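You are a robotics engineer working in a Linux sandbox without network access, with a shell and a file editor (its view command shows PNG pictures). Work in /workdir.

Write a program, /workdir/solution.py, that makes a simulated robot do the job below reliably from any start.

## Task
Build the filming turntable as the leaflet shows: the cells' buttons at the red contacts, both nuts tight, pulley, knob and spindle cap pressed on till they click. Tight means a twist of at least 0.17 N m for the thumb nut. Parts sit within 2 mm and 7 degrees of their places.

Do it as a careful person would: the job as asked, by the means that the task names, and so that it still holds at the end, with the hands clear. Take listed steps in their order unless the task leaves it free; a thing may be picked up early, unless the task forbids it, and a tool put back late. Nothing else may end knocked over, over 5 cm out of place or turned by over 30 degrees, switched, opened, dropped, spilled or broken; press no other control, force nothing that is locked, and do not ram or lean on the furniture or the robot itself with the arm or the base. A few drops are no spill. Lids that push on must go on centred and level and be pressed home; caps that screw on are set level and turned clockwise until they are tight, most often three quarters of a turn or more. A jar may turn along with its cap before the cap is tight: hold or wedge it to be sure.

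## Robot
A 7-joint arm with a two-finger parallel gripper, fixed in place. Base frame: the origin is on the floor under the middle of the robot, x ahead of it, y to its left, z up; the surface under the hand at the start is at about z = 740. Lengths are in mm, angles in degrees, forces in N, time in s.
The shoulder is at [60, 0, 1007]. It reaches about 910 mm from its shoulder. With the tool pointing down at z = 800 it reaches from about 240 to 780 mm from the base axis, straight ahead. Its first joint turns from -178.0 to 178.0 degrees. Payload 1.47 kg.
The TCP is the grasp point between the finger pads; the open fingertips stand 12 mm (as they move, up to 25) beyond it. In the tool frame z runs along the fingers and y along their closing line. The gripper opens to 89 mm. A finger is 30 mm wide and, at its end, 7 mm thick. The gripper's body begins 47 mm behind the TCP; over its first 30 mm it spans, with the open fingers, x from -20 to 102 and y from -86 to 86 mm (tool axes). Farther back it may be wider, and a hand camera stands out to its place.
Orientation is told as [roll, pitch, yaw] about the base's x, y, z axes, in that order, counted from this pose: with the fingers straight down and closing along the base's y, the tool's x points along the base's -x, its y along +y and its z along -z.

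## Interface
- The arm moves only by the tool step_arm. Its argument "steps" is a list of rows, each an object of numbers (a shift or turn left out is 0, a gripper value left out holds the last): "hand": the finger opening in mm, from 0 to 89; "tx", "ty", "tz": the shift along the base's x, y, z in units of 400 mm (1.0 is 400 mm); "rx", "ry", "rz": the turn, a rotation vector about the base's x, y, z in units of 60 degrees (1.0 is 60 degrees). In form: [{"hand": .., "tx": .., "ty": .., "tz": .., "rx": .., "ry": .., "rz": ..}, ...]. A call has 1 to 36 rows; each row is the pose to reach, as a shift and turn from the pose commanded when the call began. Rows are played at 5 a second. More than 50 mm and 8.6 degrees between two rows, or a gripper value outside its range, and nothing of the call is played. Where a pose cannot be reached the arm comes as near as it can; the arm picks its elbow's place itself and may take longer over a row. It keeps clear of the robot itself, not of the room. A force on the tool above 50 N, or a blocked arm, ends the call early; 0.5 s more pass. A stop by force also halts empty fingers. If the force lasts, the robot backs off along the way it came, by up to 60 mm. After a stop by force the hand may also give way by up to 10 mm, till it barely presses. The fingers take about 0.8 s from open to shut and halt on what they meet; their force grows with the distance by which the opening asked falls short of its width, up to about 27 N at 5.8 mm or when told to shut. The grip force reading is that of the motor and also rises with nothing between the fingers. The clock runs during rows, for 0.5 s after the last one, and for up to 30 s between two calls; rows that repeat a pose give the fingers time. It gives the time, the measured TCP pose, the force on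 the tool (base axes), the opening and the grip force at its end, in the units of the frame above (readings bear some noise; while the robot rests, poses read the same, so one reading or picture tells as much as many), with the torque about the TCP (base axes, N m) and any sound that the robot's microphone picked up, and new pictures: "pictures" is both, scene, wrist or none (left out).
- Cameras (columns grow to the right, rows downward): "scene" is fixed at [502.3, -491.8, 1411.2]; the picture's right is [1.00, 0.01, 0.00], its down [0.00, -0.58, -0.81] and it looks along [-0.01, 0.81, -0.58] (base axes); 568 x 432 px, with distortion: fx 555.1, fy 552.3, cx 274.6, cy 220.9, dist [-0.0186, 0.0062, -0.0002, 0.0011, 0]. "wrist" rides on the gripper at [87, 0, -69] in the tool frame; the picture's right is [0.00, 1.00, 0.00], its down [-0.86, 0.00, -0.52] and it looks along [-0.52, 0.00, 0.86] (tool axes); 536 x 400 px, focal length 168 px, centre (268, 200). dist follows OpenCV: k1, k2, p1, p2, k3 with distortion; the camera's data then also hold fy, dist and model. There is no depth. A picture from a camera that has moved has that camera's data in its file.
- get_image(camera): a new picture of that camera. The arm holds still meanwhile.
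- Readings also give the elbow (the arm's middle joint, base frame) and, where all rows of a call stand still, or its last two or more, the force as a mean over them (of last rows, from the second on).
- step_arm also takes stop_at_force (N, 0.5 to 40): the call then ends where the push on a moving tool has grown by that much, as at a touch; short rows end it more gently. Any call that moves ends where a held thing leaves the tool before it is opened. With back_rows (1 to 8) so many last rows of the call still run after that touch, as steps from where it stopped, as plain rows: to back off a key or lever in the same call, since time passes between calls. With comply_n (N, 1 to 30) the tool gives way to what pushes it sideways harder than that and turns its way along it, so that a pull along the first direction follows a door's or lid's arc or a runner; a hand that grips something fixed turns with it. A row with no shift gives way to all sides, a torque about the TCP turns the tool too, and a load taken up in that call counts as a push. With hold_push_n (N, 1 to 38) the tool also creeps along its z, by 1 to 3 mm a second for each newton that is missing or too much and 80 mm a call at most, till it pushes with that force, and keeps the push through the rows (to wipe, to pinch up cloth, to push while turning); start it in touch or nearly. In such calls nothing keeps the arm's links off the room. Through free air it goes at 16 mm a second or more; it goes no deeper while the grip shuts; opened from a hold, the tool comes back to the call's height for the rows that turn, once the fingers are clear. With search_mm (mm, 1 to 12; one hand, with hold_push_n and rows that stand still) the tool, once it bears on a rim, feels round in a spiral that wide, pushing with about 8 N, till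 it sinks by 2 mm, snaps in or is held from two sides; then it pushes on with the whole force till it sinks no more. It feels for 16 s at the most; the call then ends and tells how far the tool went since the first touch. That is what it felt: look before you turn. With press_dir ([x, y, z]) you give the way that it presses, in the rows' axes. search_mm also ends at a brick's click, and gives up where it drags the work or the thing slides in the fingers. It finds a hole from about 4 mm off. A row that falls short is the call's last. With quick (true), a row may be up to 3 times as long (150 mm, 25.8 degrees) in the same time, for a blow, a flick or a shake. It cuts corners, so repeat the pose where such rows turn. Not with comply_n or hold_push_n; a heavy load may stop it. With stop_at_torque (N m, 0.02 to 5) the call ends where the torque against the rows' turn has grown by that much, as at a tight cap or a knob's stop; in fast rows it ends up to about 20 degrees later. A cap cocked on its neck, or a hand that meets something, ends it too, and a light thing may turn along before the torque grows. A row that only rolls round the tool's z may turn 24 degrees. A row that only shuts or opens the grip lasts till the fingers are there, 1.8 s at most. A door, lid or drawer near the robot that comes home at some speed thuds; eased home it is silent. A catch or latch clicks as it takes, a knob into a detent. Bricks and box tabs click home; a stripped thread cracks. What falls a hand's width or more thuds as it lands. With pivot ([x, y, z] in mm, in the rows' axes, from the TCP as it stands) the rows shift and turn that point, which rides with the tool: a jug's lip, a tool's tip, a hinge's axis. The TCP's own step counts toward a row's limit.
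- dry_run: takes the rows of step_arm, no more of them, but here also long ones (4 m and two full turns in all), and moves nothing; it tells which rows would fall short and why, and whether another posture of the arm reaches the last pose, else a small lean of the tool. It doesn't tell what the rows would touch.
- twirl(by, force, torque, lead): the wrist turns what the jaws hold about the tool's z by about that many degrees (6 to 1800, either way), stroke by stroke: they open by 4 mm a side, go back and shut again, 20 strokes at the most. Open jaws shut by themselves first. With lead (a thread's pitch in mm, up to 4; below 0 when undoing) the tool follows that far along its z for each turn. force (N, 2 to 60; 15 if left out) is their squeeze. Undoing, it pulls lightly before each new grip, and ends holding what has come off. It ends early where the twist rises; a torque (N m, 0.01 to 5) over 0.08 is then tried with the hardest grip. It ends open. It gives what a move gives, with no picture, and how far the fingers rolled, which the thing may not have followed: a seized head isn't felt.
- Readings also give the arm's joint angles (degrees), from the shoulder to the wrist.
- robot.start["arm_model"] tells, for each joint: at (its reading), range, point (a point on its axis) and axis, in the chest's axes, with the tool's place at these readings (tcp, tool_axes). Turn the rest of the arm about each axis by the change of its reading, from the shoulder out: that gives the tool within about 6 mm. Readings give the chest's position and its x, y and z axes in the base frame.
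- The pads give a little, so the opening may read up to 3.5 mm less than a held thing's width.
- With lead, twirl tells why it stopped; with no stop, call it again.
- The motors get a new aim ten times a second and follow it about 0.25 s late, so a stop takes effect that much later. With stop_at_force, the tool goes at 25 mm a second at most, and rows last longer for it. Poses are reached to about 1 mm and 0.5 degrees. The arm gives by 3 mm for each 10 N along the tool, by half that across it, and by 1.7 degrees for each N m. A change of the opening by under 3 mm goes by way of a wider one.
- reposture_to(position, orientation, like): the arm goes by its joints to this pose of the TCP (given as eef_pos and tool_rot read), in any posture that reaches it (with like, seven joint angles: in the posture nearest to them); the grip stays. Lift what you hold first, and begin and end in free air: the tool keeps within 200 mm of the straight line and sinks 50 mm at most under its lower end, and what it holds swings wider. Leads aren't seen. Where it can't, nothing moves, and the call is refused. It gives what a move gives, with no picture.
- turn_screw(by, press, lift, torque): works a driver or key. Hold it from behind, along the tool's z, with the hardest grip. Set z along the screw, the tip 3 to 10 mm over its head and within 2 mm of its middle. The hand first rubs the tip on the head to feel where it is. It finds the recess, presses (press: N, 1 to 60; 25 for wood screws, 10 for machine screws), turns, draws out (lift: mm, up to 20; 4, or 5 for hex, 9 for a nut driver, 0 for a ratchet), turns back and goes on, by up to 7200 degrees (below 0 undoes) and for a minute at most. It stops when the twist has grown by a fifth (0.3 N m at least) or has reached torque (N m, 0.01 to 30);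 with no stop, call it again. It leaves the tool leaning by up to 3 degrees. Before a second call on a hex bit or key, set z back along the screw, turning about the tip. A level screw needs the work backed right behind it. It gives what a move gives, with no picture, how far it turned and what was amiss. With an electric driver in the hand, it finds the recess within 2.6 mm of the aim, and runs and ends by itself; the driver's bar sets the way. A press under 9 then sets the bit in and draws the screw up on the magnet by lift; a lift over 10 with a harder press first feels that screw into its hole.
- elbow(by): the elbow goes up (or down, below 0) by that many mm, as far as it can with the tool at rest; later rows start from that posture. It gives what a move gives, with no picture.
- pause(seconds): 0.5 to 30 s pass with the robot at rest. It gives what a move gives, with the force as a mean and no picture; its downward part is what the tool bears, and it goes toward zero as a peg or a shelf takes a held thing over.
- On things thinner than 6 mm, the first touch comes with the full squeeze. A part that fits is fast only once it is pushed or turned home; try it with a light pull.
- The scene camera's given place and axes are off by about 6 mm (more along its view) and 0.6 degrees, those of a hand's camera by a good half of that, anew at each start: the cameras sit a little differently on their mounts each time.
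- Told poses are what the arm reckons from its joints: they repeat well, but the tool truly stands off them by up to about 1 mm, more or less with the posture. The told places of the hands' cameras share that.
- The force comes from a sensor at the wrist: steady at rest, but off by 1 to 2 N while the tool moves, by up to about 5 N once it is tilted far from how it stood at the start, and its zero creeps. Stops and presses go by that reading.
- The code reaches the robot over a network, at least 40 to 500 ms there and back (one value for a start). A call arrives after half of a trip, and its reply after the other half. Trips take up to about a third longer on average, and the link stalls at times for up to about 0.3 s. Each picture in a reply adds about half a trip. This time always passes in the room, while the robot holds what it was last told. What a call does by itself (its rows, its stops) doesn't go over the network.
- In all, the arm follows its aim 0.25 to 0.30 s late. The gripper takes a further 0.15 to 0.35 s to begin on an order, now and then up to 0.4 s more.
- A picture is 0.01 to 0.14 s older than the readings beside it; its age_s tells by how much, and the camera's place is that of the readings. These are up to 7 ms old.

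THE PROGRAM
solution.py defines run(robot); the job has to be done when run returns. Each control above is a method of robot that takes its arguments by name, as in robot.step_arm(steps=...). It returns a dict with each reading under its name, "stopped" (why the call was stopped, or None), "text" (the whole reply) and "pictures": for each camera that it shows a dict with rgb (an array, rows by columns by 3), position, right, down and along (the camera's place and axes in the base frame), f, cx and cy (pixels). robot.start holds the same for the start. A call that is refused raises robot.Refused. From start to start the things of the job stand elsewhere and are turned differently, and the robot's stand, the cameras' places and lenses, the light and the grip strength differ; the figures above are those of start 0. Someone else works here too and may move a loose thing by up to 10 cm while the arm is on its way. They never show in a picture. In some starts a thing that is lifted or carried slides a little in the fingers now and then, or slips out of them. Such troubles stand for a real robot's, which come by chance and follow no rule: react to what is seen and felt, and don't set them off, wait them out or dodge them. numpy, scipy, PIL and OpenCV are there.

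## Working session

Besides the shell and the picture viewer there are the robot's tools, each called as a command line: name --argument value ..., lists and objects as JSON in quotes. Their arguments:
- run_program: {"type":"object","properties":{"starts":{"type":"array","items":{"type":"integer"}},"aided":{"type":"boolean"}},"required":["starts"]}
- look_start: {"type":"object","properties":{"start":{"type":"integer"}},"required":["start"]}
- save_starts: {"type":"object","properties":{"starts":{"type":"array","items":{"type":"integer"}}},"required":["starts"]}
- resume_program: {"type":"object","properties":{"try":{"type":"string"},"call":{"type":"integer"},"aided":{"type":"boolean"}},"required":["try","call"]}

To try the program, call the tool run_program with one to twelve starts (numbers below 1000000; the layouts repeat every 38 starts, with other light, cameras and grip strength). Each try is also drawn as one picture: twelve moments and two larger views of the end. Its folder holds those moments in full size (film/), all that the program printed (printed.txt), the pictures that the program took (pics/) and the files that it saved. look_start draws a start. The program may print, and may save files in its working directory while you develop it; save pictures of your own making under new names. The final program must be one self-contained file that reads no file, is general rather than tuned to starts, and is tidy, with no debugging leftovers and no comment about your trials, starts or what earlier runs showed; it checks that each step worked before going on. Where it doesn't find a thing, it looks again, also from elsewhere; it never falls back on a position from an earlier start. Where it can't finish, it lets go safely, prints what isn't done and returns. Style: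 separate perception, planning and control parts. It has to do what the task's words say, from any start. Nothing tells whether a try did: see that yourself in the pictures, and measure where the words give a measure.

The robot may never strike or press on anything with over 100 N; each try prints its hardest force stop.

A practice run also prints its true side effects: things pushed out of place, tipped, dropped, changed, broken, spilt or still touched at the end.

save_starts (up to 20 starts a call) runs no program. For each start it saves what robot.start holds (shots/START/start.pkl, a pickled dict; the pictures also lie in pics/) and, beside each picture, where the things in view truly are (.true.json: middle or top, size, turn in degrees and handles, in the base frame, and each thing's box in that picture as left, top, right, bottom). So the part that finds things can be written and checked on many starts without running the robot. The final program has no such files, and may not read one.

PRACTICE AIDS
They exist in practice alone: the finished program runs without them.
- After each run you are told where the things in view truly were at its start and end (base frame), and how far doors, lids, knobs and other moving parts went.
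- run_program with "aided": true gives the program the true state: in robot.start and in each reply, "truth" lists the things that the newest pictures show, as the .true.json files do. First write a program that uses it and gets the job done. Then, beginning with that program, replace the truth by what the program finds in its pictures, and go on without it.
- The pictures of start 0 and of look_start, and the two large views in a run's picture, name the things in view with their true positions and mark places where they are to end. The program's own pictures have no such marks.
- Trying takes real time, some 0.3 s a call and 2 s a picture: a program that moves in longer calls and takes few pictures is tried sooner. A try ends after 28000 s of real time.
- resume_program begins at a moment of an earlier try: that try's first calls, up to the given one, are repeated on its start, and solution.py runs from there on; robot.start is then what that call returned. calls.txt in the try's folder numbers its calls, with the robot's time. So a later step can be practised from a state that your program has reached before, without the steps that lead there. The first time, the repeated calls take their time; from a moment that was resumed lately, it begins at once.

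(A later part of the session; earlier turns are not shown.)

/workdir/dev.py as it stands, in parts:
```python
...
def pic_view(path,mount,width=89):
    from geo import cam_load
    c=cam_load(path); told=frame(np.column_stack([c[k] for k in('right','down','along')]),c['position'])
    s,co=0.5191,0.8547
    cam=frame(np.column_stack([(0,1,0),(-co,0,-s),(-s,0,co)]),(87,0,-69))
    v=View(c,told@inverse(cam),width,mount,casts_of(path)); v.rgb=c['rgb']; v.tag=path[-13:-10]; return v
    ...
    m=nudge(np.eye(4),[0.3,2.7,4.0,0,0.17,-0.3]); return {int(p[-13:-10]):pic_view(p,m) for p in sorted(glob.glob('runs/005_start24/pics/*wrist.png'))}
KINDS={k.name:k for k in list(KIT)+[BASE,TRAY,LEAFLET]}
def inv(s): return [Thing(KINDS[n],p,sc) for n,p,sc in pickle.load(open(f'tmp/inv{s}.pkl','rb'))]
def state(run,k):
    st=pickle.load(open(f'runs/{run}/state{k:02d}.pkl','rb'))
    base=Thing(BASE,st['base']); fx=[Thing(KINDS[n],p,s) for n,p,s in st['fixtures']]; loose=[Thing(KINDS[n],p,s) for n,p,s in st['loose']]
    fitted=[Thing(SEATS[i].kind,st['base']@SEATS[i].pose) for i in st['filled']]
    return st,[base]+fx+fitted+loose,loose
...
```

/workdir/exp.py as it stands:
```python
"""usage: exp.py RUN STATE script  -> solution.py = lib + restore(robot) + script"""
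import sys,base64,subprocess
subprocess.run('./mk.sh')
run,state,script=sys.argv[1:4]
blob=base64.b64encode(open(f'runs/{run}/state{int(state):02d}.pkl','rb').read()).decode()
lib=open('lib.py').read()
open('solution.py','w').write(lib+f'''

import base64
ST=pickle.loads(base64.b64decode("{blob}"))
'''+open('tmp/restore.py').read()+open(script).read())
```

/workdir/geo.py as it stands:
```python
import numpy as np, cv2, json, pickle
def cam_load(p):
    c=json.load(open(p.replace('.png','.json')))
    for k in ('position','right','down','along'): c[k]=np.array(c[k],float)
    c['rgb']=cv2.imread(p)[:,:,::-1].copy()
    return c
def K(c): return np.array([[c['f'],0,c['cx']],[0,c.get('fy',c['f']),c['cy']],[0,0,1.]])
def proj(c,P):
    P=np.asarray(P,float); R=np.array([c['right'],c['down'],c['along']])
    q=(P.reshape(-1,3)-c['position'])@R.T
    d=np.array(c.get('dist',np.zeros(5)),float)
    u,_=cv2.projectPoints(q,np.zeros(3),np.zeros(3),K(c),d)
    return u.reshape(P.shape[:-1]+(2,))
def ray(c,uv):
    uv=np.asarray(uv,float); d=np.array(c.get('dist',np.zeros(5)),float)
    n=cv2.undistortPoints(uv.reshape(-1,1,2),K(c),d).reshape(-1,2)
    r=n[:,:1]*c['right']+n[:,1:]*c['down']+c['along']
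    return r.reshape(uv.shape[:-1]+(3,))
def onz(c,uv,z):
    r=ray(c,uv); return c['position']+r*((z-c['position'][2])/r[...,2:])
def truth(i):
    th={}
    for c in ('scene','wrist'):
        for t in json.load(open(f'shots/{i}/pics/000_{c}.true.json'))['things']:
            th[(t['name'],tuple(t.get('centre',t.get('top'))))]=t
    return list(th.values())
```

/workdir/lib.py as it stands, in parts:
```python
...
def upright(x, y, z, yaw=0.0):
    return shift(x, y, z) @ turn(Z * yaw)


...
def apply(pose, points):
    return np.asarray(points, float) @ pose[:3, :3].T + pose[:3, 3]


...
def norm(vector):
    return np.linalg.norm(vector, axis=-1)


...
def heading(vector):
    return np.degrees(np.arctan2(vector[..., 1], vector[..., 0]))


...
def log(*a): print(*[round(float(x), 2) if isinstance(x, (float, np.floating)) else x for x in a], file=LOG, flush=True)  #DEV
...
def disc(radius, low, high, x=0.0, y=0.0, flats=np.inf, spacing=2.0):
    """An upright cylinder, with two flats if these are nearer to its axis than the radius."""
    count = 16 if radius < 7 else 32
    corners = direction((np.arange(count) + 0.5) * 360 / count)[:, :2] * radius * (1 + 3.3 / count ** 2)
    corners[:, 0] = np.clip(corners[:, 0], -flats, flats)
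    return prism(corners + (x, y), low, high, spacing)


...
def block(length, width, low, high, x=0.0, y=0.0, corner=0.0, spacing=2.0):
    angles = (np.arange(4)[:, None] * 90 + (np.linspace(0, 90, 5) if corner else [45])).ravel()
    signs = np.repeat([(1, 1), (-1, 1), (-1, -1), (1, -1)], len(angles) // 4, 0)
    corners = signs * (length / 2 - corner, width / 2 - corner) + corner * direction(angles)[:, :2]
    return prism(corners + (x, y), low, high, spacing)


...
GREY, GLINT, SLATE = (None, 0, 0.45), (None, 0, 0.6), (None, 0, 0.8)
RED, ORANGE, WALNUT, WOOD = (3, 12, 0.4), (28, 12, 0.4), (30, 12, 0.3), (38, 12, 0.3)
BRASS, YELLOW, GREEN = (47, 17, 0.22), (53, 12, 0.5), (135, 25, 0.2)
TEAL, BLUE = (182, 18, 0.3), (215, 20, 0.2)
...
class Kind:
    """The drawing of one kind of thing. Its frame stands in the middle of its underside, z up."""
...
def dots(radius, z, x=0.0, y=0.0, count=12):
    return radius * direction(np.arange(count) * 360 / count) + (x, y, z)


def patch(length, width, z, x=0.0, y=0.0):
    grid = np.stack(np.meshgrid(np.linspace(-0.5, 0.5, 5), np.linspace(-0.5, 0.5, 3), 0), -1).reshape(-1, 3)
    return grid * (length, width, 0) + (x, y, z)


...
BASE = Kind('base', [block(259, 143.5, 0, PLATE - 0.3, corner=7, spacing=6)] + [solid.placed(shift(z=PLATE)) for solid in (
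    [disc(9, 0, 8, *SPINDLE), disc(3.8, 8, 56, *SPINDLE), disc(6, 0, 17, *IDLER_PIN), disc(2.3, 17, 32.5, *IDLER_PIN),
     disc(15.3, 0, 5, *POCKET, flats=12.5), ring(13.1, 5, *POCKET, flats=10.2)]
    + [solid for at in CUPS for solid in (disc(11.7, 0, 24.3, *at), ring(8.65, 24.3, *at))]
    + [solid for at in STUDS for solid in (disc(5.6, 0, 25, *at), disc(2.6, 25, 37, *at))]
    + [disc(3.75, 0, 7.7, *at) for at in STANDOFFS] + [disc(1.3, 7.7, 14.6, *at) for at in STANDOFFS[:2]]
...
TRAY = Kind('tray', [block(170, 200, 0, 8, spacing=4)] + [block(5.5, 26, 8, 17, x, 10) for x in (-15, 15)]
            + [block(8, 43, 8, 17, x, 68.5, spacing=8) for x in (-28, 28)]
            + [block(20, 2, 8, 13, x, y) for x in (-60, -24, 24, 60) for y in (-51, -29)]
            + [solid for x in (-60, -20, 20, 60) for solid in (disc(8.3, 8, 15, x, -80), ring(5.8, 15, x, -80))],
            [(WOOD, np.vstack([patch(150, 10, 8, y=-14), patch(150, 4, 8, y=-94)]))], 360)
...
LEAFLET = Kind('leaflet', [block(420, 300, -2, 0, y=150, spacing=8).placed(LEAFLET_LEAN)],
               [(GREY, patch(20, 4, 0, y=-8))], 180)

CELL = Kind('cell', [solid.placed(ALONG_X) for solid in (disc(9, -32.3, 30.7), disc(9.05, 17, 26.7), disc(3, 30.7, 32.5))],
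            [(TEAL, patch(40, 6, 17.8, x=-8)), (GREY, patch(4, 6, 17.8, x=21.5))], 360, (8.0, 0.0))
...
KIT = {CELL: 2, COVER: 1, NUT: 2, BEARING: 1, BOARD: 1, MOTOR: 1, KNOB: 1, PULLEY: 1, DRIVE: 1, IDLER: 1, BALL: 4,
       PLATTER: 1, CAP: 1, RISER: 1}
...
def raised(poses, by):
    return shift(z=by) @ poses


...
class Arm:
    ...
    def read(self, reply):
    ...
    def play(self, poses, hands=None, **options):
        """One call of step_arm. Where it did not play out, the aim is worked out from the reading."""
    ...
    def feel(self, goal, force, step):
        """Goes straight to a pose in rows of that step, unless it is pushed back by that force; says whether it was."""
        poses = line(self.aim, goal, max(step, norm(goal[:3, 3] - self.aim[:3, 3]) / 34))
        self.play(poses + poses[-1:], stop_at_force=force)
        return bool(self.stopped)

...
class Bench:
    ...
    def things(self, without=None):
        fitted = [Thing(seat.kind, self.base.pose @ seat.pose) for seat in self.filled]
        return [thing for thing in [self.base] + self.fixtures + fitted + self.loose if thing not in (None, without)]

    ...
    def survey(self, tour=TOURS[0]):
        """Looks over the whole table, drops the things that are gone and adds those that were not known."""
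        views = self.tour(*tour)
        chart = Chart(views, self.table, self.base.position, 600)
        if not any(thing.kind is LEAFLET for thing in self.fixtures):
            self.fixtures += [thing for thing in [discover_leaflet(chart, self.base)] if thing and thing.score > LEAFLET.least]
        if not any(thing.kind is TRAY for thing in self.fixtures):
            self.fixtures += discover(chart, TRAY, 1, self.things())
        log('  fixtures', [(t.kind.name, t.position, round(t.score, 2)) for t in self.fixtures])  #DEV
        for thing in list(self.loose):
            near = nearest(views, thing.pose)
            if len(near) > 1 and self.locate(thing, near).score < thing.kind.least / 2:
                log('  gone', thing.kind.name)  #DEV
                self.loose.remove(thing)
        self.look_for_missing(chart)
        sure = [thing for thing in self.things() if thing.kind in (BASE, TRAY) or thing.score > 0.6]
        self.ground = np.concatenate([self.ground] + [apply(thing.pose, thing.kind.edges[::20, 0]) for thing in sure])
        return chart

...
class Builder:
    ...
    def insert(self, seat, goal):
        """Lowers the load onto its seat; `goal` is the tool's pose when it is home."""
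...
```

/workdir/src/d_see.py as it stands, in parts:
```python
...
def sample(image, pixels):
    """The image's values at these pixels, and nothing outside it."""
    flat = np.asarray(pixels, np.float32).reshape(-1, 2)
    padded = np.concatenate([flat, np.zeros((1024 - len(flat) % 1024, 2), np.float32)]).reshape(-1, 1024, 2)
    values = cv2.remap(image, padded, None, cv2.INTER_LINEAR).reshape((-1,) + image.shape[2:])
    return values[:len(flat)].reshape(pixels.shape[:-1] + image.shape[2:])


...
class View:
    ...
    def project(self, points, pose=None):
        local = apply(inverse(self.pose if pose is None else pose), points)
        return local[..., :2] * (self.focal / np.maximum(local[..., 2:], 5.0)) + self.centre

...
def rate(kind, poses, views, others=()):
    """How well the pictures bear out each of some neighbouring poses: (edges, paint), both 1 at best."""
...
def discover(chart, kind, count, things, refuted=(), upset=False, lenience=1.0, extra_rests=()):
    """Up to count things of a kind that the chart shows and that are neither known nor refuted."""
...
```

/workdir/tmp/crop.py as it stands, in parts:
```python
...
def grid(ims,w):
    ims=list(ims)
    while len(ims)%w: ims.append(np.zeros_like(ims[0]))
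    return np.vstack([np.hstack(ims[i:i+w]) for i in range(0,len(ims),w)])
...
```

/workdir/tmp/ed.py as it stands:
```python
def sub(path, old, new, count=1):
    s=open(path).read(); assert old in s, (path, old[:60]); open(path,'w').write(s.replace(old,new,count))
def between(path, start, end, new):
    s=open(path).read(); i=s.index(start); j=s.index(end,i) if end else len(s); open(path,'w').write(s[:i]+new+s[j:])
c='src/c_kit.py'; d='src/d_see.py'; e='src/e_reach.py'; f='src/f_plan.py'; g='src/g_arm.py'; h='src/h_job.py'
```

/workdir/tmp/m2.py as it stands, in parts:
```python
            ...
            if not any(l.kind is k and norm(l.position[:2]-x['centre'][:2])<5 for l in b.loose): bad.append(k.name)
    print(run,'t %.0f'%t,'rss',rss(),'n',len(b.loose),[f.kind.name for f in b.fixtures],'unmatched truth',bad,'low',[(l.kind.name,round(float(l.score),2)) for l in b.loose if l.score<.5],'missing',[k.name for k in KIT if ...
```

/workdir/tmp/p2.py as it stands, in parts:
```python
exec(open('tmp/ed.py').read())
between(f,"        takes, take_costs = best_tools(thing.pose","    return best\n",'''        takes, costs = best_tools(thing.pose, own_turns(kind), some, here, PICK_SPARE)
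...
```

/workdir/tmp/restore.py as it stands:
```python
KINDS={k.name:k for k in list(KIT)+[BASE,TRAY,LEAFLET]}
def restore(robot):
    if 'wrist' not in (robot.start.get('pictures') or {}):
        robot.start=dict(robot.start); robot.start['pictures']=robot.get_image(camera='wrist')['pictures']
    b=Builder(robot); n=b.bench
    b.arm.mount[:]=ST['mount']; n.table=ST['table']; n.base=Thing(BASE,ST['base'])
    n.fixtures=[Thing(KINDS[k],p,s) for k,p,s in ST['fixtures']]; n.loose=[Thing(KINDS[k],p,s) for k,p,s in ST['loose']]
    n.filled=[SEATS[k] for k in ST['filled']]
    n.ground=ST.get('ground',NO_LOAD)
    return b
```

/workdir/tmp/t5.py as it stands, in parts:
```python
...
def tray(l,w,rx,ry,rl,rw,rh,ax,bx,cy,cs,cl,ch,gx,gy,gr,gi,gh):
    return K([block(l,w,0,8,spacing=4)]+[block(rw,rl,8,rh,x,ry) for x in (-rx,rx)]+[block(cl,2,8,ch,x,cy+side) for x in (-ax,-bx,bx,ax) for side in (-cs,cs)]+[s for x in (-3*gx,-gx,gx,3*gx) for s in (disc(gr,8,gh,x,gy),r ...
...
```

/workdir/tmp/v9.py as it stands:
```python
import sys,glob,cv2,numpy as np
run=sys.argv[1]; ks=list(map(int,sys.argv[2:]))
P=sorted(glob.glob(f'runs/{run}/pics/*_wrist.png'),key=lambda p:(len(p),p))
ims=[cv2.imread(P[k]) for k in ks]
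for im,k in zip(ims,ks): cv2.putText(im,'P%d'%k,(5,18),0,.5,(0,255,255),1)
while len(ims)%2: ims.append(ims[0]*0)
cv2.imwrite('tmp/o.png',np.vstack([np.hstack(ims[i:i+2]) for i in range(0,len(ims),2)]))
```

```bash
cd /workdir; export OMP_NUM_THREADS=1 OPENBLAS_NUM_THREADS=1; (python tmp/m2.py 027_start158 027_start153 027_start169 027_start159 027_start165 027_start168 > tmp/m2a.txt 2>&1 &) ; awk '/^== ball 1106/,0' runs/027_start169/log.txt | cut -c1-200 | head -120
```

```text
== ball 1106.2 call 320
     1111.8 P136 [621.9 -68.3 813.3] w 88.8 0.0 F [-0.3 -0.6  0.3] T [ 0.08 -0.04 -0.01] 
     1114.3 P137 [626.3  -1.  813.4] w 88.8 0.0 F [-0.3 -0.6  0.3] T [ 0.07 -0.02 -0.02] 
  seen ball [713.38 -42.35 740.3 ] [ 2.64 -1.78  0.  ] 0.4 0
  plan 0.89 [654.75  -3.71 769.47   0.     0.     3.71] [518.8   55.7  801.47   0.     0.     1.79] [ 0.   -0.   29.17] 16
     1121.7 P138 [713.4 -42.6 797.2] w 38.0 0.0 F [-0.5 -0.3  0. ] T [ 0.03 -0.05 -0.01] 
  last look 0.46 0.16
  TRUTH steel ball [ 0.58 -0.64 -0.3 ] yaw -53 tilt 120
     1124.0  [713.3 -42.6 797.1] w 24.0 0.1 F [-0.2 -0.4  0. ] T [ 0.04  0.   -0.01] 
     1126.6  [714.1 -42.5 785.1] w 24.0 0.0 F [-0.1 -0.5  0.8] T [ 0.06  0.   -0.01] stopped in row 8: the force on the tool changed by as much as was aske
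!! trouble the fingers met something above the ball call 325
     1129.4  [713.7 -42.6 815.3] w 24.0 0.1 F [ 0.  -0.4 -0.2] T [ 0.05  0.03 -0.01] 
     1133.9 P139 [411.4 295.5 871.2] w 88.8 0.1 F [-0.2 -0.6 -0.2] T [0.08 0.   0.  ] 
     1136.5 P140 [351.1 355.7 871.4] w 88.8 0.1 F [-0.2 -0.4  0.2] T [ 0.05 -0.01 -0.01] 
  shows base [0.85 0.91] [0. 0. 0.]
     1141.5 P141 [624.2 -69.7 814.2] w 88.8 0.0 F [-0.1 -0.3  0. ] T [ 0.03  0.01 -0.01] 
     1144.0 P142 [628.6  -2.6 814.3] w 88.8 0.1 F [-0.1 -0.4  0.4] T [ 0.04  0.01 -0.01] 
  seen ball [713.6  -42.49 740.3 ] [ 0.18 -0.13  0.  ] 0.48 0
  plan 0.89 [654.98  -3.72 769.47   0.     0.     3.72] [518.8   55.7  801.47   0.     0.     1.79] [ 0.   -0.   29.17] 16
     1150.5 P143 [713.7 -42.2 797.3] w 38.0 0.1 F [-0.1 -0.4  0.1] T [ 0.05  0.   -0.01] 
  last look 0.54 0.14
  TRUTH steel ball [ 0.46 -0.46 -0.3 ] yaw -53 tilt 120
!! trouble the ball is no longer where it was call 331
     1153.7  [713.7 -42.  827.6] w 38.0 0.0 F [-0.2 -0.5  0.2] T [ 0.07 -0.01  0.  ] 
     1158.1 P144 [411.8 295.8 870.8] w 88.8 0.0 F [ 0.1 -0.5  0. ] T [ 0.07  0.04 -0.01] 
     1160.9 P145 [350.9 355.7 871.1] w 88.8 0.0 F [-0.4 -0.2  0. ] T [ 0.02 -0.04 -0.01] 
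  shows base [0.76 0.9 ] [-0.02 -0.32  0.  ]
     1166.0 P146 [624.4 -69.5 813.9] w 88.8 0.1 F [-0.1 -0.4  0.4] T [ 0.04  0.01 -0.02] 
     1168.5 P147 [628.7  -2.4 814.1] w 88.8 0.0 F [-0.2 -0.6 -0.1] T [ 0.08 -0.02  0.  ] 
  seen ball [713.49 -42.46 740.3 ] [-0.05  0.07  0.  ] 0.45 0
  plan 0.89 [654.87  -3.72 769.47   0.     0.     3.72] [518.8   55.7  801.47   0.     0.     1.79] [ 0.   -0.   29.17] 16
     1175.2 P148 [713.7 -42.4 797.8] w 37.6 0.1 F [-0.2 -0.4  0. ] T [ 0.06  0.   -0.01] 
  last look 0.52 0.21
  TRUTH steel ball [ 0.47 -0.51 -0.3 ] yaw -53 tilt 120
     1177.5  [713.7 -42.3 797.9] w 23.6 0.1 F [-0.5 -0.3 -0.2] T [ 0.04 -0.05 -0.01] 
     1180.0  [714.  -42.6 785.1] w 23.6 0.0 F [-0.3 -0.4  0.8] T [ 0.05  0.03 -0.01] stopped in row 8: the force on the tool changed by as much as was aske
!! trouble the fingers met something above the ball call 339
     1183.0  [714.  -42.5 815.2] w 23.6 0.0 F [-0.2 -0.2 -0.1] T [ 0.02 -0.01 -0.01] 
     1187.3 P149 [411.3 295.8 871. ] w 88.8 0.1 F [-0.2 -0.4  0. ] T [ 0.05 -0.02 -0.01] 
     1190.0 P150 [351.5 356.  870.9] w 88.8 0.0 F [-0.4 -0.5  0. ] T [ 0.06 -0.05  0.  ] 
  shows base [0.82 0.91] [ 0.04 -0.14  0.  ]
     1194.5 P151 [ 73.3 434.  873.1] w 88.8 0.1 F [-0.3 -0.1  0.2] T [ 0.   -0.02 -0.05] 
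     1197.3 P152 [175.4 321.8 873.5] w 88.8 0.0 F [ 0.  -0.3  0.1] T [ 0.03  0.01 -0.03] 
     1200.2 P153 [282.4 224.9 873.3] w 88.8 0.1 F [ 0.2 -0.5 -0.2] T [0.07 0.02 0.01] 
     1203.1 P154 [380.  119.1 873.3] w 88.8 0.1 F [-0.1 -0.3  0. ] T [0. 0. 0.] 
     1206.0 P155 [494.3  18.  873.1] w 88.8 0.1 F [ 0.1 -0.3  0. ] T [0.01 0.02 0.  ] 
     1209.0 P156 [671.1  91.5 873. ] w 88.8 0.1 F [-0.2 -0.4  0.2] T [0.02 0.   0.01] 
     1212.0 P157 [553.1 199.7 873. ] w 88.8 0.1 F [ 0.  -0.4 -0.2] T [0.04 0.   0.  ] 
     1214.7 P158 [439.6 306.1 873. ] w 88.8 0.1 F [-0.2 -0.6  0.1] T [0.06 0.   0.  ] 
     1217.9 P159 [317.7 428.4 873.6] w 88.8 0.0 F [-0.2 -0.4  0. ] T [ 0.06 -0.02 -0.02] 
     1220.8 P160 [196.7 556.8 873.1] w 88.8 0.0 F [ 0.  -0.4 -0.1] T [ 0.08  0.01 -0.03] 
  fixtures [('leaflet', array([536.87, 445.66, 740.3 ]), np.float64(0.86)), ('tray', array([609.25, 175.09, 740.3 ]), np.float64(0.64))]
     1228.3 P161 [625.  -69.5 813.9] w 88.8 0.1 F [-0.1 -0.2 -0.2] T [0.02 0.01 0.  ] 
     1230.8 P162 [628.7  -2.3 813.7] w 88.8 0.0 F [-0.4  0.   0. ] T [-0.01 -0.04 -0.01] 
  seen ball [713.49 -42.31 740.3 ] [-0.04  0.18  0.  ] 0.41 0
  plan 0.89 [654.86  -3.7  769.47   0.     0.     3.7 ] [518.8   55.7  801.47   0.     0.     1.79] [ 0.   -0.   29.17] 16
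     1238.4 P163 [713.2 -42.4 797.4] w 37.6 0.0 F [-0.1  0.2  0.2] T [-0.05  0.    0.  ] 
  last look 0.47 0.15
  TRUTH steel ball [ 0.49 -0.64 -0.3 ] yaw -53 tilt 120
!! trouble the ball is no longer where it was call 355
     1241.5  [713.4 -41.9 827.6] w 37.6 0.2 F [ 0.  -0.1  0.3] T [0.   0.02 0.  ] 
     1245.9 P164 [411.6 295.7 870.8] w 88.8 0.0 F [-0.1 -0.1  0.2] T [ 0.    0.01 -0.01] 
     1248.6 P165 [350.8 356.  870.8] w 88.8 0.0 F [-0.1 -0.1 -0.2] T [0.01 0.01 0.  ] 
  shows base [0.83 0.91] [0. 0. 0.]
     1253.5 P166 [624.  -69.7 813.9] w 88.8 0.0 F [-0.4 -0.2 -0.1] T [ 0.01 -0.03 -0.01] 
     1255.9 P167 [629.1  -2.1 813.9] w 88.8 0.0 F [ 0.  -0.1 -0.2] T [0.   0.02 0.  ] 
  seen ball [713.65 -42.34 740.3 ] [0.14 0.02 0.  ] 0.48 0
  plan 0.89 [655.02  -3.71 769.47   0.     0.     3.71] [518.8   55.7  801.47   0.     0.     1.79] [ 0.   -0.   29.17] 16
     1262.8 P168 [713.1 -42.5 797. ] w 38.4 0.0 F [-0.1  0.1  0.1] T [-0.03  0.01  0.  ] 
  last look 0.54 0.13
  TRUTH steel ball [ 0.29 -0.65 -0.3 ] yaw -53 tilt 120
!! trouble the ball is no longer where it was call 361
     1266.0  [713.3 -41.8 827.3] w 38.4 0.0 F [-0.2 -0.1 -0.2] T [-0.01 -0.01  0.  ] 
     1270.5 P169 [411.5 295.8 870.4] w 88.8 0.0 F [ 0.1  0.4 -0.3] T [-0.07  0.04 -0.01] 
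     1273.3 P170 [351.2 355.9 870.8] w 88.8 0.0 F [-0.2  0.3 -0.1] T [-0.07  0.   -0.01] 
  shows base [0.83 0.91] [ 0.04 -0.19  0.  ]
     1278.4 P171 [624.9 -69.4 814.2] w 88.8 0.1 F [-0.2  0.2 -0.3] T [-0.05 -0.01  0.  ] 
     1280.9 P172 [628.9  -1.9 814.3] w 88.8 0.0 F [0.  0.1 0.1] T [-0.03  0.03 -0.01] 
  seen ball [713.57 -42.32 740.3 ] [-0.14  0.03  0.  ] 0.43 0
  plan 0.89 [654.93  -3.7  769.47   0.     0.     3.7 ] [518.8   55.7  801.47   0.     0.     1.79] [ 0.   -0.   29.17] 16
     1288.9 P173 [713.1 -42.6 797.3] w 38.4 0.1 F [ 0.   0.1 -0.1] T [-0.04  0.02 -0.01] 
  last look 0.49 0.18
  TRUTH steel ball [ 0.41 -0.64 -0.3 ] yaw -53 tilt 120
     1291.2  [713.  -42.5 797.2] w 24.0 0.0 F [ 0.5  0.1 -0.2] T [-0.03  0.09 -0.02] 
     1293.7  [713.7 -42.5 785. ] w 24.0 0.0 F [0.2 0.  0.5] T [-0.02  0.09 -0.01] stopped in row 8: the force on the tool changed by as much as was aske
!! trouble the fingers met something above the ball call 369
     1296.5  [713.4 -42.1 815.6] w 24.4 0.1 F [ 0.1 -0.1  0.4] T [ 0.    0.05 -0.01] 
     1299.6  [713.3 -42.3 865.5] w 24.4 0.1 F [0.2 0.3 0.1] T [-0.06  0.06 -0.01] 
```

```bash
cd /workdir; python tmp/v9.py 027_start169 136 137 138 155
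```

```text
(no output)
```

View /workdir/tmp/o.png

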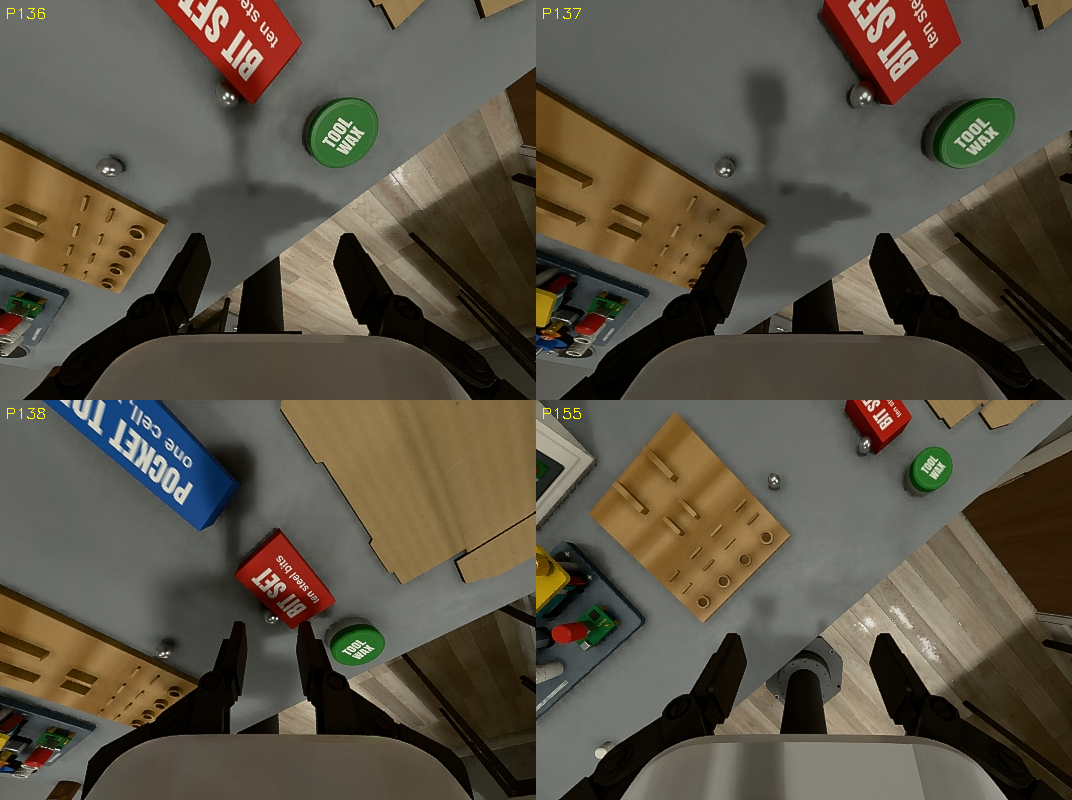

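```bash
cd /workdir; ls shots | tr '\n' ' '; ls shots/0 shots/0/pics; python - <<'E'
import cv2,numpy as np,glob
ims=[]
for k in range(0,38):
    p=glob.glob(f'shots/{k}/pics/*scene.png')
    im=cv2.imread(p[0]); im=cv2.resize(im,(284,216),interpolation=cv2.INTER_AREA); cv2.putText(im,str(k),(5,18),0,.6,(0,255,255),2); ims.append(im)
ims=ims[:36]
cv2.imwrite('tmp/o.png',np.vstack([np.hstack(ims[i:i+6]) for i in range(0,36,6)]))
E
```

```text
0 1 10 11 12 13 14 15 16 17 18 19 2 20 21 22 23 24 25 26 27 28 29 3 30 31 32 33 34 35 36 37 38 39 4 5 6 7 8 9 shots/0:
pics
start.pkl

shots/0/pics:
000_scene.json
000_scene.png
000_scene.true.json
000_wrist.json
000_wrist.png
000_wrist.true.json
```

View /workdir/tmp/o.png

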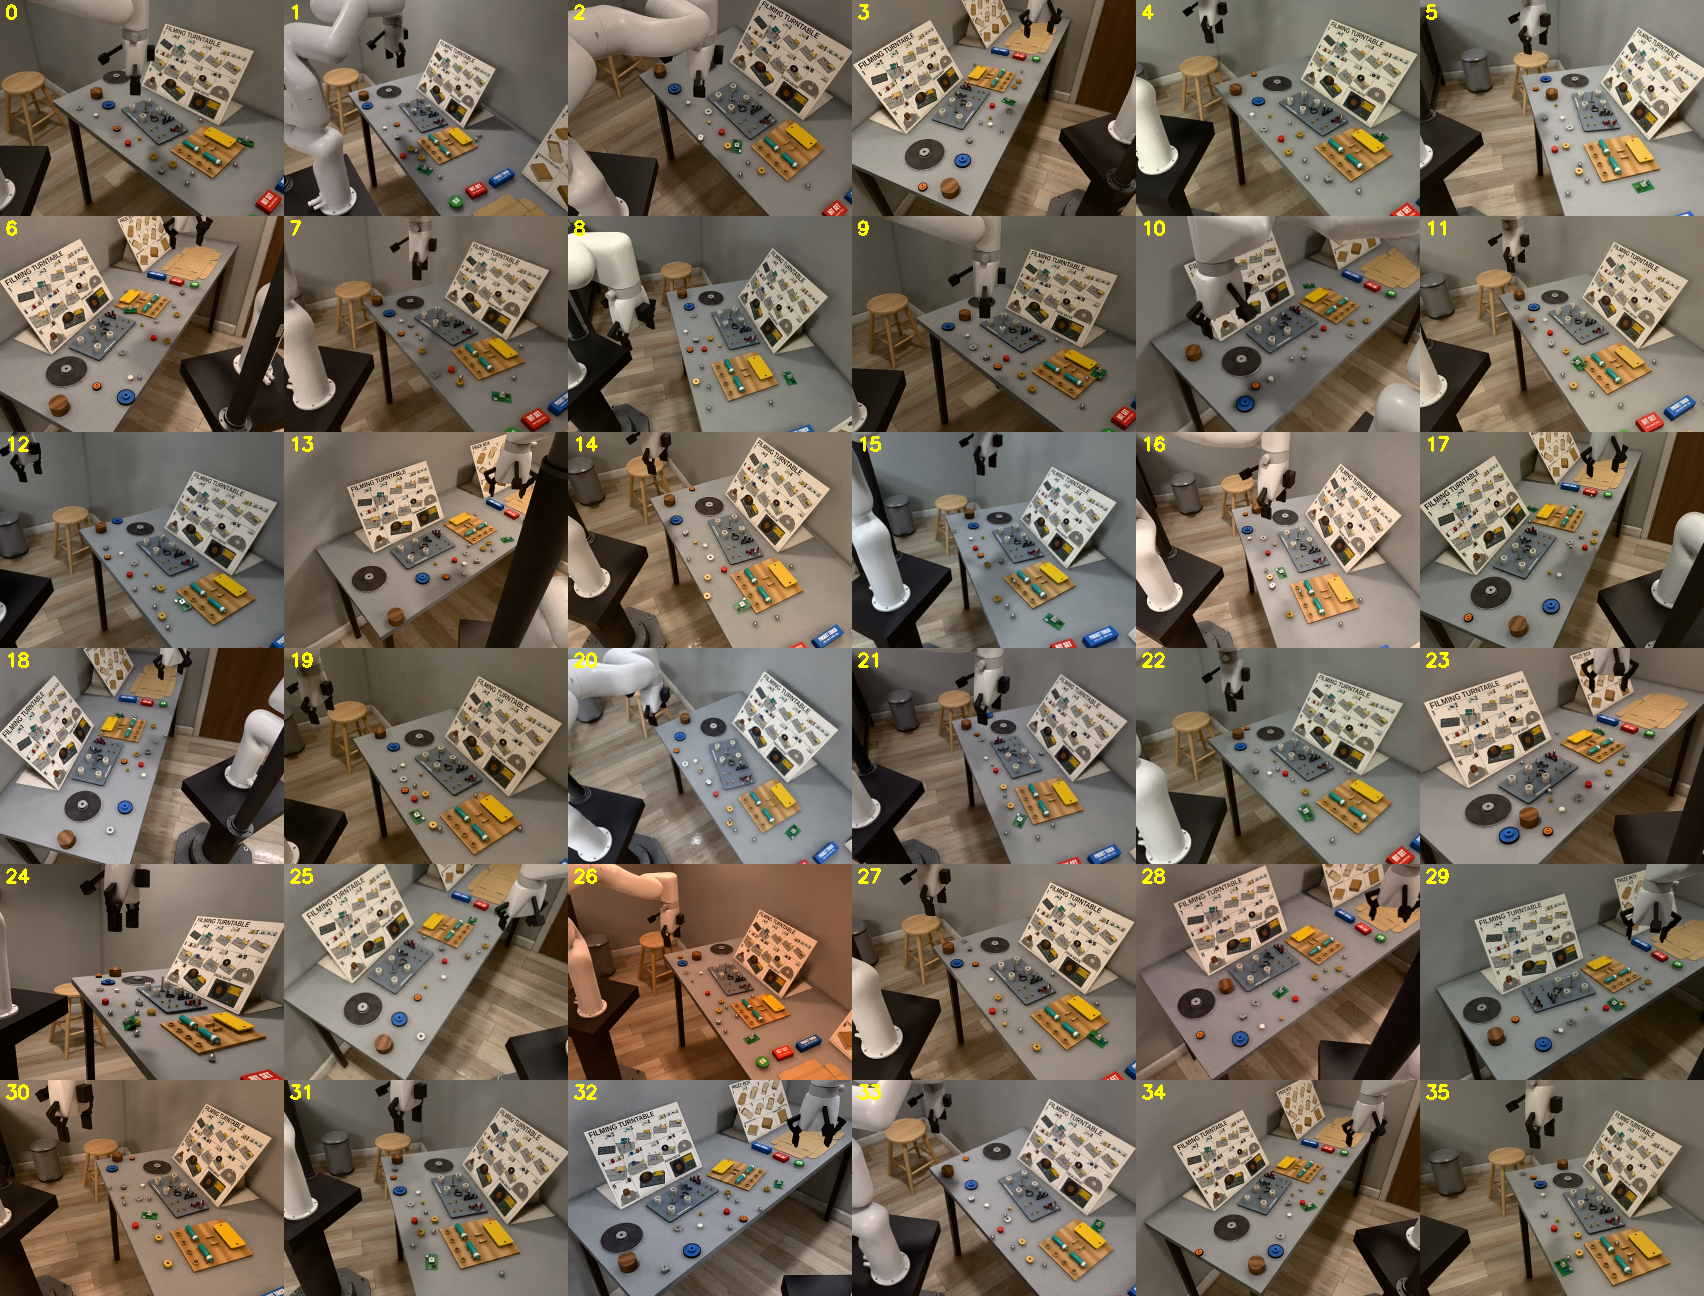

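```bash
cd /workdir; export OMP_NUM_THREADS=1 OPENBLAS_NUM_THREADS=1; cat tmp/m2a.txt | cut -c1-200; cat > tmp/d1.py <<'E'
import sys; sys.path.insert(0,'.')
from tmp.c1 import *
run='027_start169'; st,things,loose=state(run,14)
P=sorted(glob.glob(f'runs/{run}/pics/*_wrist.png'),key=lambda p:(len(p),p))
V=[pic_view(P[k],st['mount'],w) for k,w in ((136,89),(137,89),(138,38),(155,89),(156,89))]
ims=[]
for v in V[:5]:
    g=np.stack(np.meshgrid(np.arange(600,960,1.),np.arange(160,-200,-1.),st['table']+20),-1)[:,:,0]
    im=cv2.remap(np.ascontiguousarray(v.rgb[:,:,::-1]),v.project(g).astype(np.float32),None,cv2.INTER_LINEAR); ims.append(cv2.convertScaleAbs(im,alpha=1.4))
cv2.imwrite('tmp/o.png',grid(ims,3))
E
python tmp/d1.py
```

```text
(no output)
```

View /workdir/tmp/o.png

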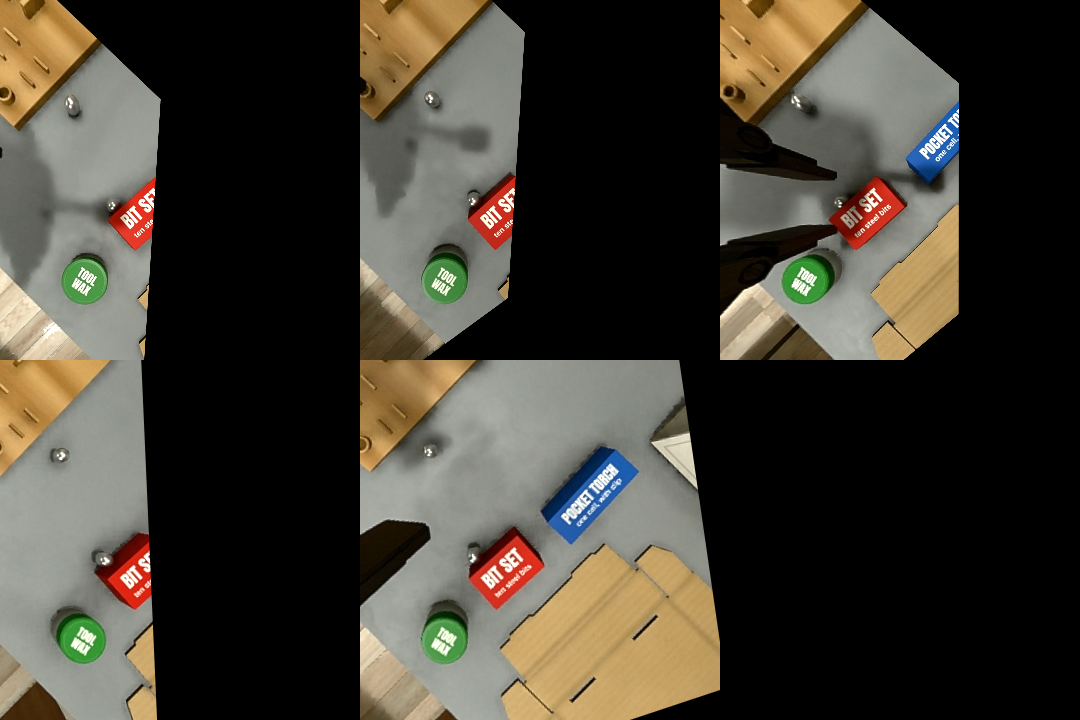

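```bash
cd /workdir; export OMP_NUM_THREADS=1 OPENBLAS_NUM_THREADS=1; cat > tmp/d2.py <<'E'
import sys; sys.path.insert(0,'.')
from tmp.c1 import *
from scipy.optimize import differential_evolution as de
run='027_start169'; st,things,loose=state(run,14)
P=sorted(glob.glob(f'runs/{run}/pics/*_wrist.png'),key=lambda p:(len(p),p))
V=[pic_view(P[k],st['mount'],w) for k,w in ((136,89),(137,89),(138,38),(155,89),(156,89),(13,89),(14,89))]
def go(mk,x0,r):
    def f(x):
        k=Kind('a',[mk(*x[3:])],[(GREY,dots(1,20))]); return -rate(k,upright(x[0],x[1],st['table'],x[2])[None],V)[0][0]
    x0=np.array(x0,float); r=np.array(r,float); s=de(f,list(zip(x0-r,x0+r)),popsize=10,maxiter=35,seed=0,polish=False); print(s.x,s.fun)
    k=Kind('a',[mk(*s.x[3:])],[(GREY,dots(1,20))]); p=upright(*s.x[:2],st['table'],s.x[2])
    for v in V[2:5]:
        t=sample(v.tones,v.project(apply(p,dots(8,s.x[-1],count=30)*[1,1,1]+0)));t2=sample(v.tones,v.project(apply(p,patch(s.x[3]*.8,1,s.x[-1],0,-s.x[-2]*.44 if len(s.x)>5 else 0))))
        print('  hue',np.percentile(heading(t2[:,1:3]),[10,50,90]),np.percentile(norm(t2[:,1:3]),[10,50,90]))
go(lambda a,b,h:block(a,b,0,h),(747,-52,43,68,42,21),(4,4,5,6,6,5))
go(lambda a,b,h:block(a,b,0,h),(835,20,45,100,33,25),(8,8,5,10,6,8))
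go(lambda a,h:disc(a/2,0,h),(685,-118,0,46,23),(4,4,.1,5,8))
E
python tmp/d2.py; cat tmp/m2a.txt | cut -c1-200
```

```text
[745.54 -53.09  42.01  66.    41.84  18.7 ] -0.922600666290764
  hue [7.55 8.04 8.51] [1.24 1.28 1.34]
  hue [ 0.    0.   11.28] [0.   0.   1.59]
  hue [7.84 8.25 8.54] [1.34 1.37 1.4 ]
[830.52  24.89  46.51  97.42  32.14  24.18] -0.9559117798461062
  hue [-156.84    0.      0.  ] [0.   0.   1.24]
  hue [0. 0. 0.] [0. 0. 0.]
  hue [-153.19 -152.04 -151.08] [0.89 0.98 1.05]
[ 683.47 -121.91    0.06   45.49   19.3 ] -0.8905467398026363
  hue [ 88.42 112.02 119.71] [0.08 0.36 0.8 ]
  hue [ 86.79 110.56 119.78] [0.09 0.33 0.78]
  hue [ 91.3  106.27 118.77] [0.1  0.3  0.58]
027_start158 t 43 rss 319 n 19 ['leaflet', 'tray'] unmatched truth [] low [('thumb nut', 0.42), ('motor', 0.45), ('ball', 0.45), ('ball', 0.37), ('ball', 0.33)] missing []
```

```bash
cd /workdir; export OMP_NUM_THREADS=1 OPENBLAS_NUM_THREADS=1; for r in 175 180; do awk '/^== motor/,/trouble/' runs/027_start$r/log.txt | cut -c1-200; done; grep -h -A0 'squared' runs/027*/log.txt | tr '\n' ' '
```

```text
== motor 655.7 call 212
     659.6 P75 [395.   40.3 819.5] w 88.8 0.0 F [-0.5 -0.4 -0.1] T [ 0.06 -0.09  0.02] 
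     661.6 P76 [380.3 106.2 819.8] w 88.8 0.0 F [-0.5 -0.7 -0.3] T [ 0.1  -0.09  0.03] 
  seen motor [472.54  93.2  741.3 ] [-0.41  0.1   0.  ] 0.58 0
  plan 6.68 [427.93  12.69 773.46  -0.     0.    -3.13] [527.97  53.18 783.46   0.     0.    81.88] [-5.   -0.   32.16] 24.8
     664.9 P77 [477.1  93.6 801.1] w 46.7 0.1 F [-0.7 -0.5 -0.2] T [ 0.08 -0.12  0.03] 
  last look 0.68 0.37
  TRUTH small motor [-0.62 -0.26 -1.8 ] yaw 180 tilt 0
     666.3  [477.2  93.6 801.8] w 32.7 0.1 F [-0.5 -0.7 -0.2] T [ 0.1  -0.08  0.01] 
     669.5  [477.6  94.1 773.4] w 32.7 0.2 F [-0.7 -0.3 -0.1] T [ 0.04 -0.13  0.03] 
     671.0 P78 [477.6  94.1 773.5] w 24.8 27.9 F [-0.9 -0.2  0.1] T [ 0.04 -0.14  0.03] 
  gripped [-0.09 -0.19  0.04] width 24.8 24.8
     672.7  [477.5  93.7 793.2] w 24.8 28.2 F [-0.8 -0.6 -0.8] T [ 0.08 -0.14  0.03] 
     678.5 P79 [376.7 422.2 825. ] w 24.8 28.1 F [-0.7 -0.6 -0.3] T [ 0.08 -0.11  0.03] 
  slide 0.0 0 0.56 still [0.56] best 0.0 0 0.56
  TRUTH small motor [ 0.56  1.31 -1.32] yaw 179 tilt 1
  shows base [0.81 0.96] [ 0.34 -0.08  0.  ]
  squared 0.0
  base [ 0.27 -0.27  0.04] -0.21 [0.71 0.74 0.75]
     681.7  [376.6 421.6 805.6] w 24.8 28.1 F [-1.3 -1.3  0.9] T [ 0.06 -0.19  0.01] stopped in row 7: the force on the tool changed by as much as was aske
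!! trouble the motor met something above its seat call 221
== motor 691.0 call 231
     694.7 P68 [230.1 389.9 818.7] w 88.7 0.0 F [ 0.5  0.5 -0.1] T [-0.08  0.08  0.02] 
     696.9 P69 [165.8 412.  818.7] w 88.7 0.1 F [ 0.6  0.5 -0.1] T [-0.08  0.1   0.01] 
  seen drive wheel [139.25 477.72 740.3 ] [0.26 0.26 0.  ] 0.9 0
  seen motor [225.52 483.47 740.3 ] [-0.04  0.74  0.  ] 0.65 0
  plan 4.66 [519.68  70.83 772.46   0.     0.   -15.64] [603.38  46.5  782.46  -0.    -0.    85.97] [-9.   -0.   32.16] 24.8
     700.5 P70 [231.  490.1 800.2] w 46.4 0.0 F [0.5 0.6 0.1] T [-0.09  0.08  0.01] 
  last look 0.66 0.32
  TRUTH small motor [ 0.12  0.71 -0.8 ] yaw -3 tilt 0
     702.1  [231.1 491.1 799.9] w 32.5 0.1 F [0.2 0.6 0. ] T [-0.08  0.04  0.01] 
     705.5  [230.9 490.5 772.5] w 32.5 0.1 F [0.5 0.5 0.1] T [-0.08  0.09  0.02] 
     707.0 P71 [230.9 490.5 772.8] w 24.8 28.3 F [0.2 0.5 0.4] T [-0.06  0.05  0.02] 
  gripped [ 0.24 -0.52  0.35] width 24.8 24.8
     709.0  [231.2 490.5 792.4] w 24.8 28.5 F [ 0.7  0.5 -0.4] T [-0.08  0.11  0.01] 
     714.2 P72 [475.6 437.6 824. ] w 24.8 28.0 F [ 0.1  0.9 -0.4] T [-0.13  0.02  0.02] 
  slide 0.0 0 0.27 still [0.27] best 8.25 0 0.3
  TRUTH small motor [-0.46 -0.32 -0.97] yaw -4 tilt 0
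  shows base [0.74 0.96] [0.14 0.17 0.  ]
  squared -3.0
  base [ 0.13 -0.    0.  ] -0.05 [0.65 0.67 0.76]
     717.4  [476.6 437.3 811.7] w 24.8 28.1 F [ 0.6  0.6 -0.4] T [-0.09  0.11  0.01] stopped in row 6: the force on the tool changed by as much as was aske
!! trouble the motor met something above its seat call 240
  squared 1.0 --   squared -1.0 --   squared 0.0 --   squared 1.5 --   squared -0.0 --   squared 0.5 --   squared 0.5 --   squared -1.5 --   squared 0.0 --   squared -0.5 --   squared -0.5 --   squared -3.0 --   squared -0.5 --   squared 0.0 
```

```bash
cd /workdir; export OMP_NUM_THREADS=1 OPENBLAS_NUM_THREADS=1; for r in 175 180; do awk '/^== motor/,/^== knob/' runs/027_start$r/log.txt | awk '/trouble/,0' | grep -A14 -E '^  plan|trouble' | cut -c1-170 | grep -E 'plan|TRUTH|stopped|depth|trouble'; done; python tmp/v9.py 027_start180 72 71; grep -h 'met something above its seat' runs/0[12]*/printed.txt | sort | uniq -c
```

```text
!! trouble the motor met something above its seat call 221
  TRUTH small motor [-0.36 -0.39 -1.6 ] yaw 180 tilt 0
     693.6  [289.6 339.5 773.5] w 24.8 28.0 F [-0.5 -0.6  0.3] T [ 0.09 -0.09  0.03] stopped in row 12: the force on the tool changed by as much as was ask
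  plan 4.57 [413.63  55.99 773.46  -0.    -0.     3.54] [528.5   53.56 783.46   0.     0.    81.28] [-9.   -0.   32.16] 24.8
  TRUTH small motor [-0.05 -0.19 -1.8 ] yaw -180 tilt 0
  TRUTH small motor [ 0.08  0.75 -1.61] yaw 179 tilt 0
!! trouble the motor met something above its seat call 240
  TRUTH small motor [ 0.28 -0.12 -0.57] yaw -4 tilt 7
     730.1  [399.2 352.4 773.7] w 24.8 27.9 F [0.5 0.7 0.1] T [-0.12  0.1   0.02] stopped in row 11: the force on the tool changed by as much as was ask
  plan 4.6 [489.28  45.9  772.46   0.     0.    -4.75] [603.47  46.49 782.46   0.     0.    85.93] [-9.   -0.   32.16] 24.8
  TRUTH small motor [-0.18  0.93 -0.8 ] yaw 0 tilt 0
  TRUTH small motor [-0.1  -0.24 -0.43] yaw -2 tilt 0
      3 Trying again: the motor met something above its seat
```

View /workdir/tmp/o.png

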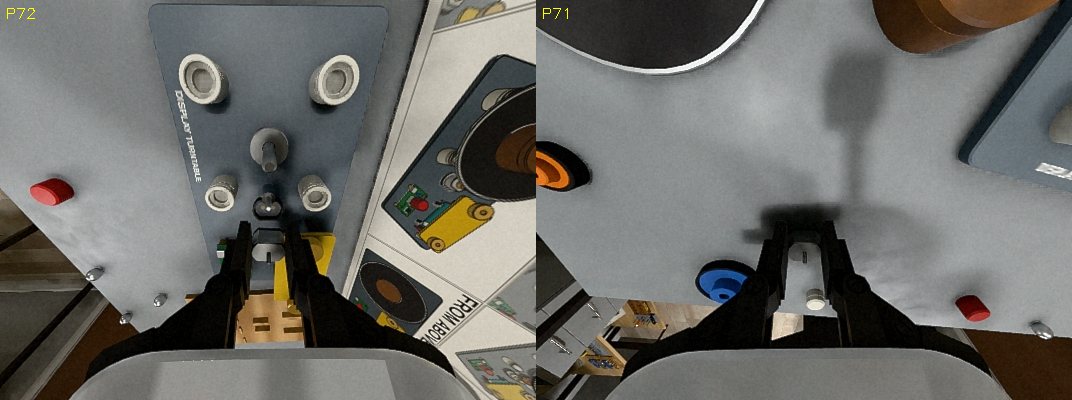

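```bash
cd /workdir; export OMP_NUM_THREADS=1 OPENBLAS_NUM_THREADS=1; python - <<'E'
exec(open('tmp/ed.py').read())
sub(c,"""CELL = Kind('cell',""","""# Things of other work that stand beside the tray.
BYSTANDERS = (Kind('box of bits', [block(66, 42, 0, 19.5)], [(RED, patch(58, 36, 19.5))], 180, least=0.5),
              Kind('torch box', [block(97, 32, 0, 24.5)], [(BLUE, patch(90, 27, 24.5))], 180, least=0.5),
              Kind('wax tin', [disc(23, 0, 19.5)], [(GREEN, dots(18, 19.5))], least=0.5))

CELL = Kind('cell',""")
sub(h,"""        if not any(thing.kind is TRAY for thing in self.fixtures):
            self.fixtures += discover(chart, TRAY, 1, self.things())
""","""        for kind in (TRAY,) + BYSTANDERS:
            if not any(thing.kind is kind for thing in self.fixtures):
                self.fixtures += discover(chart, kind, 1, self.things())
""")
sub('dev.py',"KINDS={k.name:k for k in list(KIT)+[BASE,TRAY,LEAFLET]}","KINDS={k.name:k for k in list(KIT)+[BASE,TRAY,LEAFLET,*BYSTANDERS]}")
sub('tmp/restore.py',"KINDS={k.name:k for k in list(KIT)+[BASE,TRAY,LEAFLET]}","KINDS={k.name:k for k in list(KIT)+[BASE,TRAY,LEAFLET,*BYSTANDERS]}")
sub('tmp/m2.py',"[f.kind.name for f in b.fixtures]","[(f.kind.name[:5],round(float(f.score),2)) for f in b.fixtures]")
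E
cat tmp/m2a.txt | cut -c1-200; sed -n 236,243p runs/027_start180/calls.txt; cat > tmp/x7.py <<'E'
def run(robot):
    b=restore(robot); arm=b.arm
    p=arm.aim
    for z in (12,16,20,24,28,32):
        r=arm.feel(raised(p,-z),2.0,1.0)
        arm.play([arm.aim]*2,pictures='both')
        log([ (t['centre'],t['tilt']) for t in arm.truth if 'motor' in t['name'] or 'cover' in t['name']])
        if r: break
E
python exp.py 027_start180 7 tmp/x7.py
```

```text
027_start158 t 43 rss 319 n 19 ['leaflet', 'tray'] unmatched truth [] low [('thumb nut', 0.42), ('motor', 0.45), ('ball', 0.45), ('ball', 0.37), ('ball', 0.33)] missing []
027_start153 t 39 rss 332 n 19 ['leaflet', 'tray'] unmatched truth [] low [('ball', 0.46), ('ball', 0.42)] missing []
027_start169 t 39 rss 335 n 19 ['leaflet', 'tray'] unmatched truth [] low [('ball', 0.5), ('ball', 0.42), ('ball', 0.35)] missing []
236 705.5 s step_arm
237 707.0 s step_arm
238 709.0 s step_arm
239 714.2 s step_arm
240 717.4 s step_arm
241 719.9 s step_arm
242 724.7 s step_arm
243 727.1 s step_arm
```

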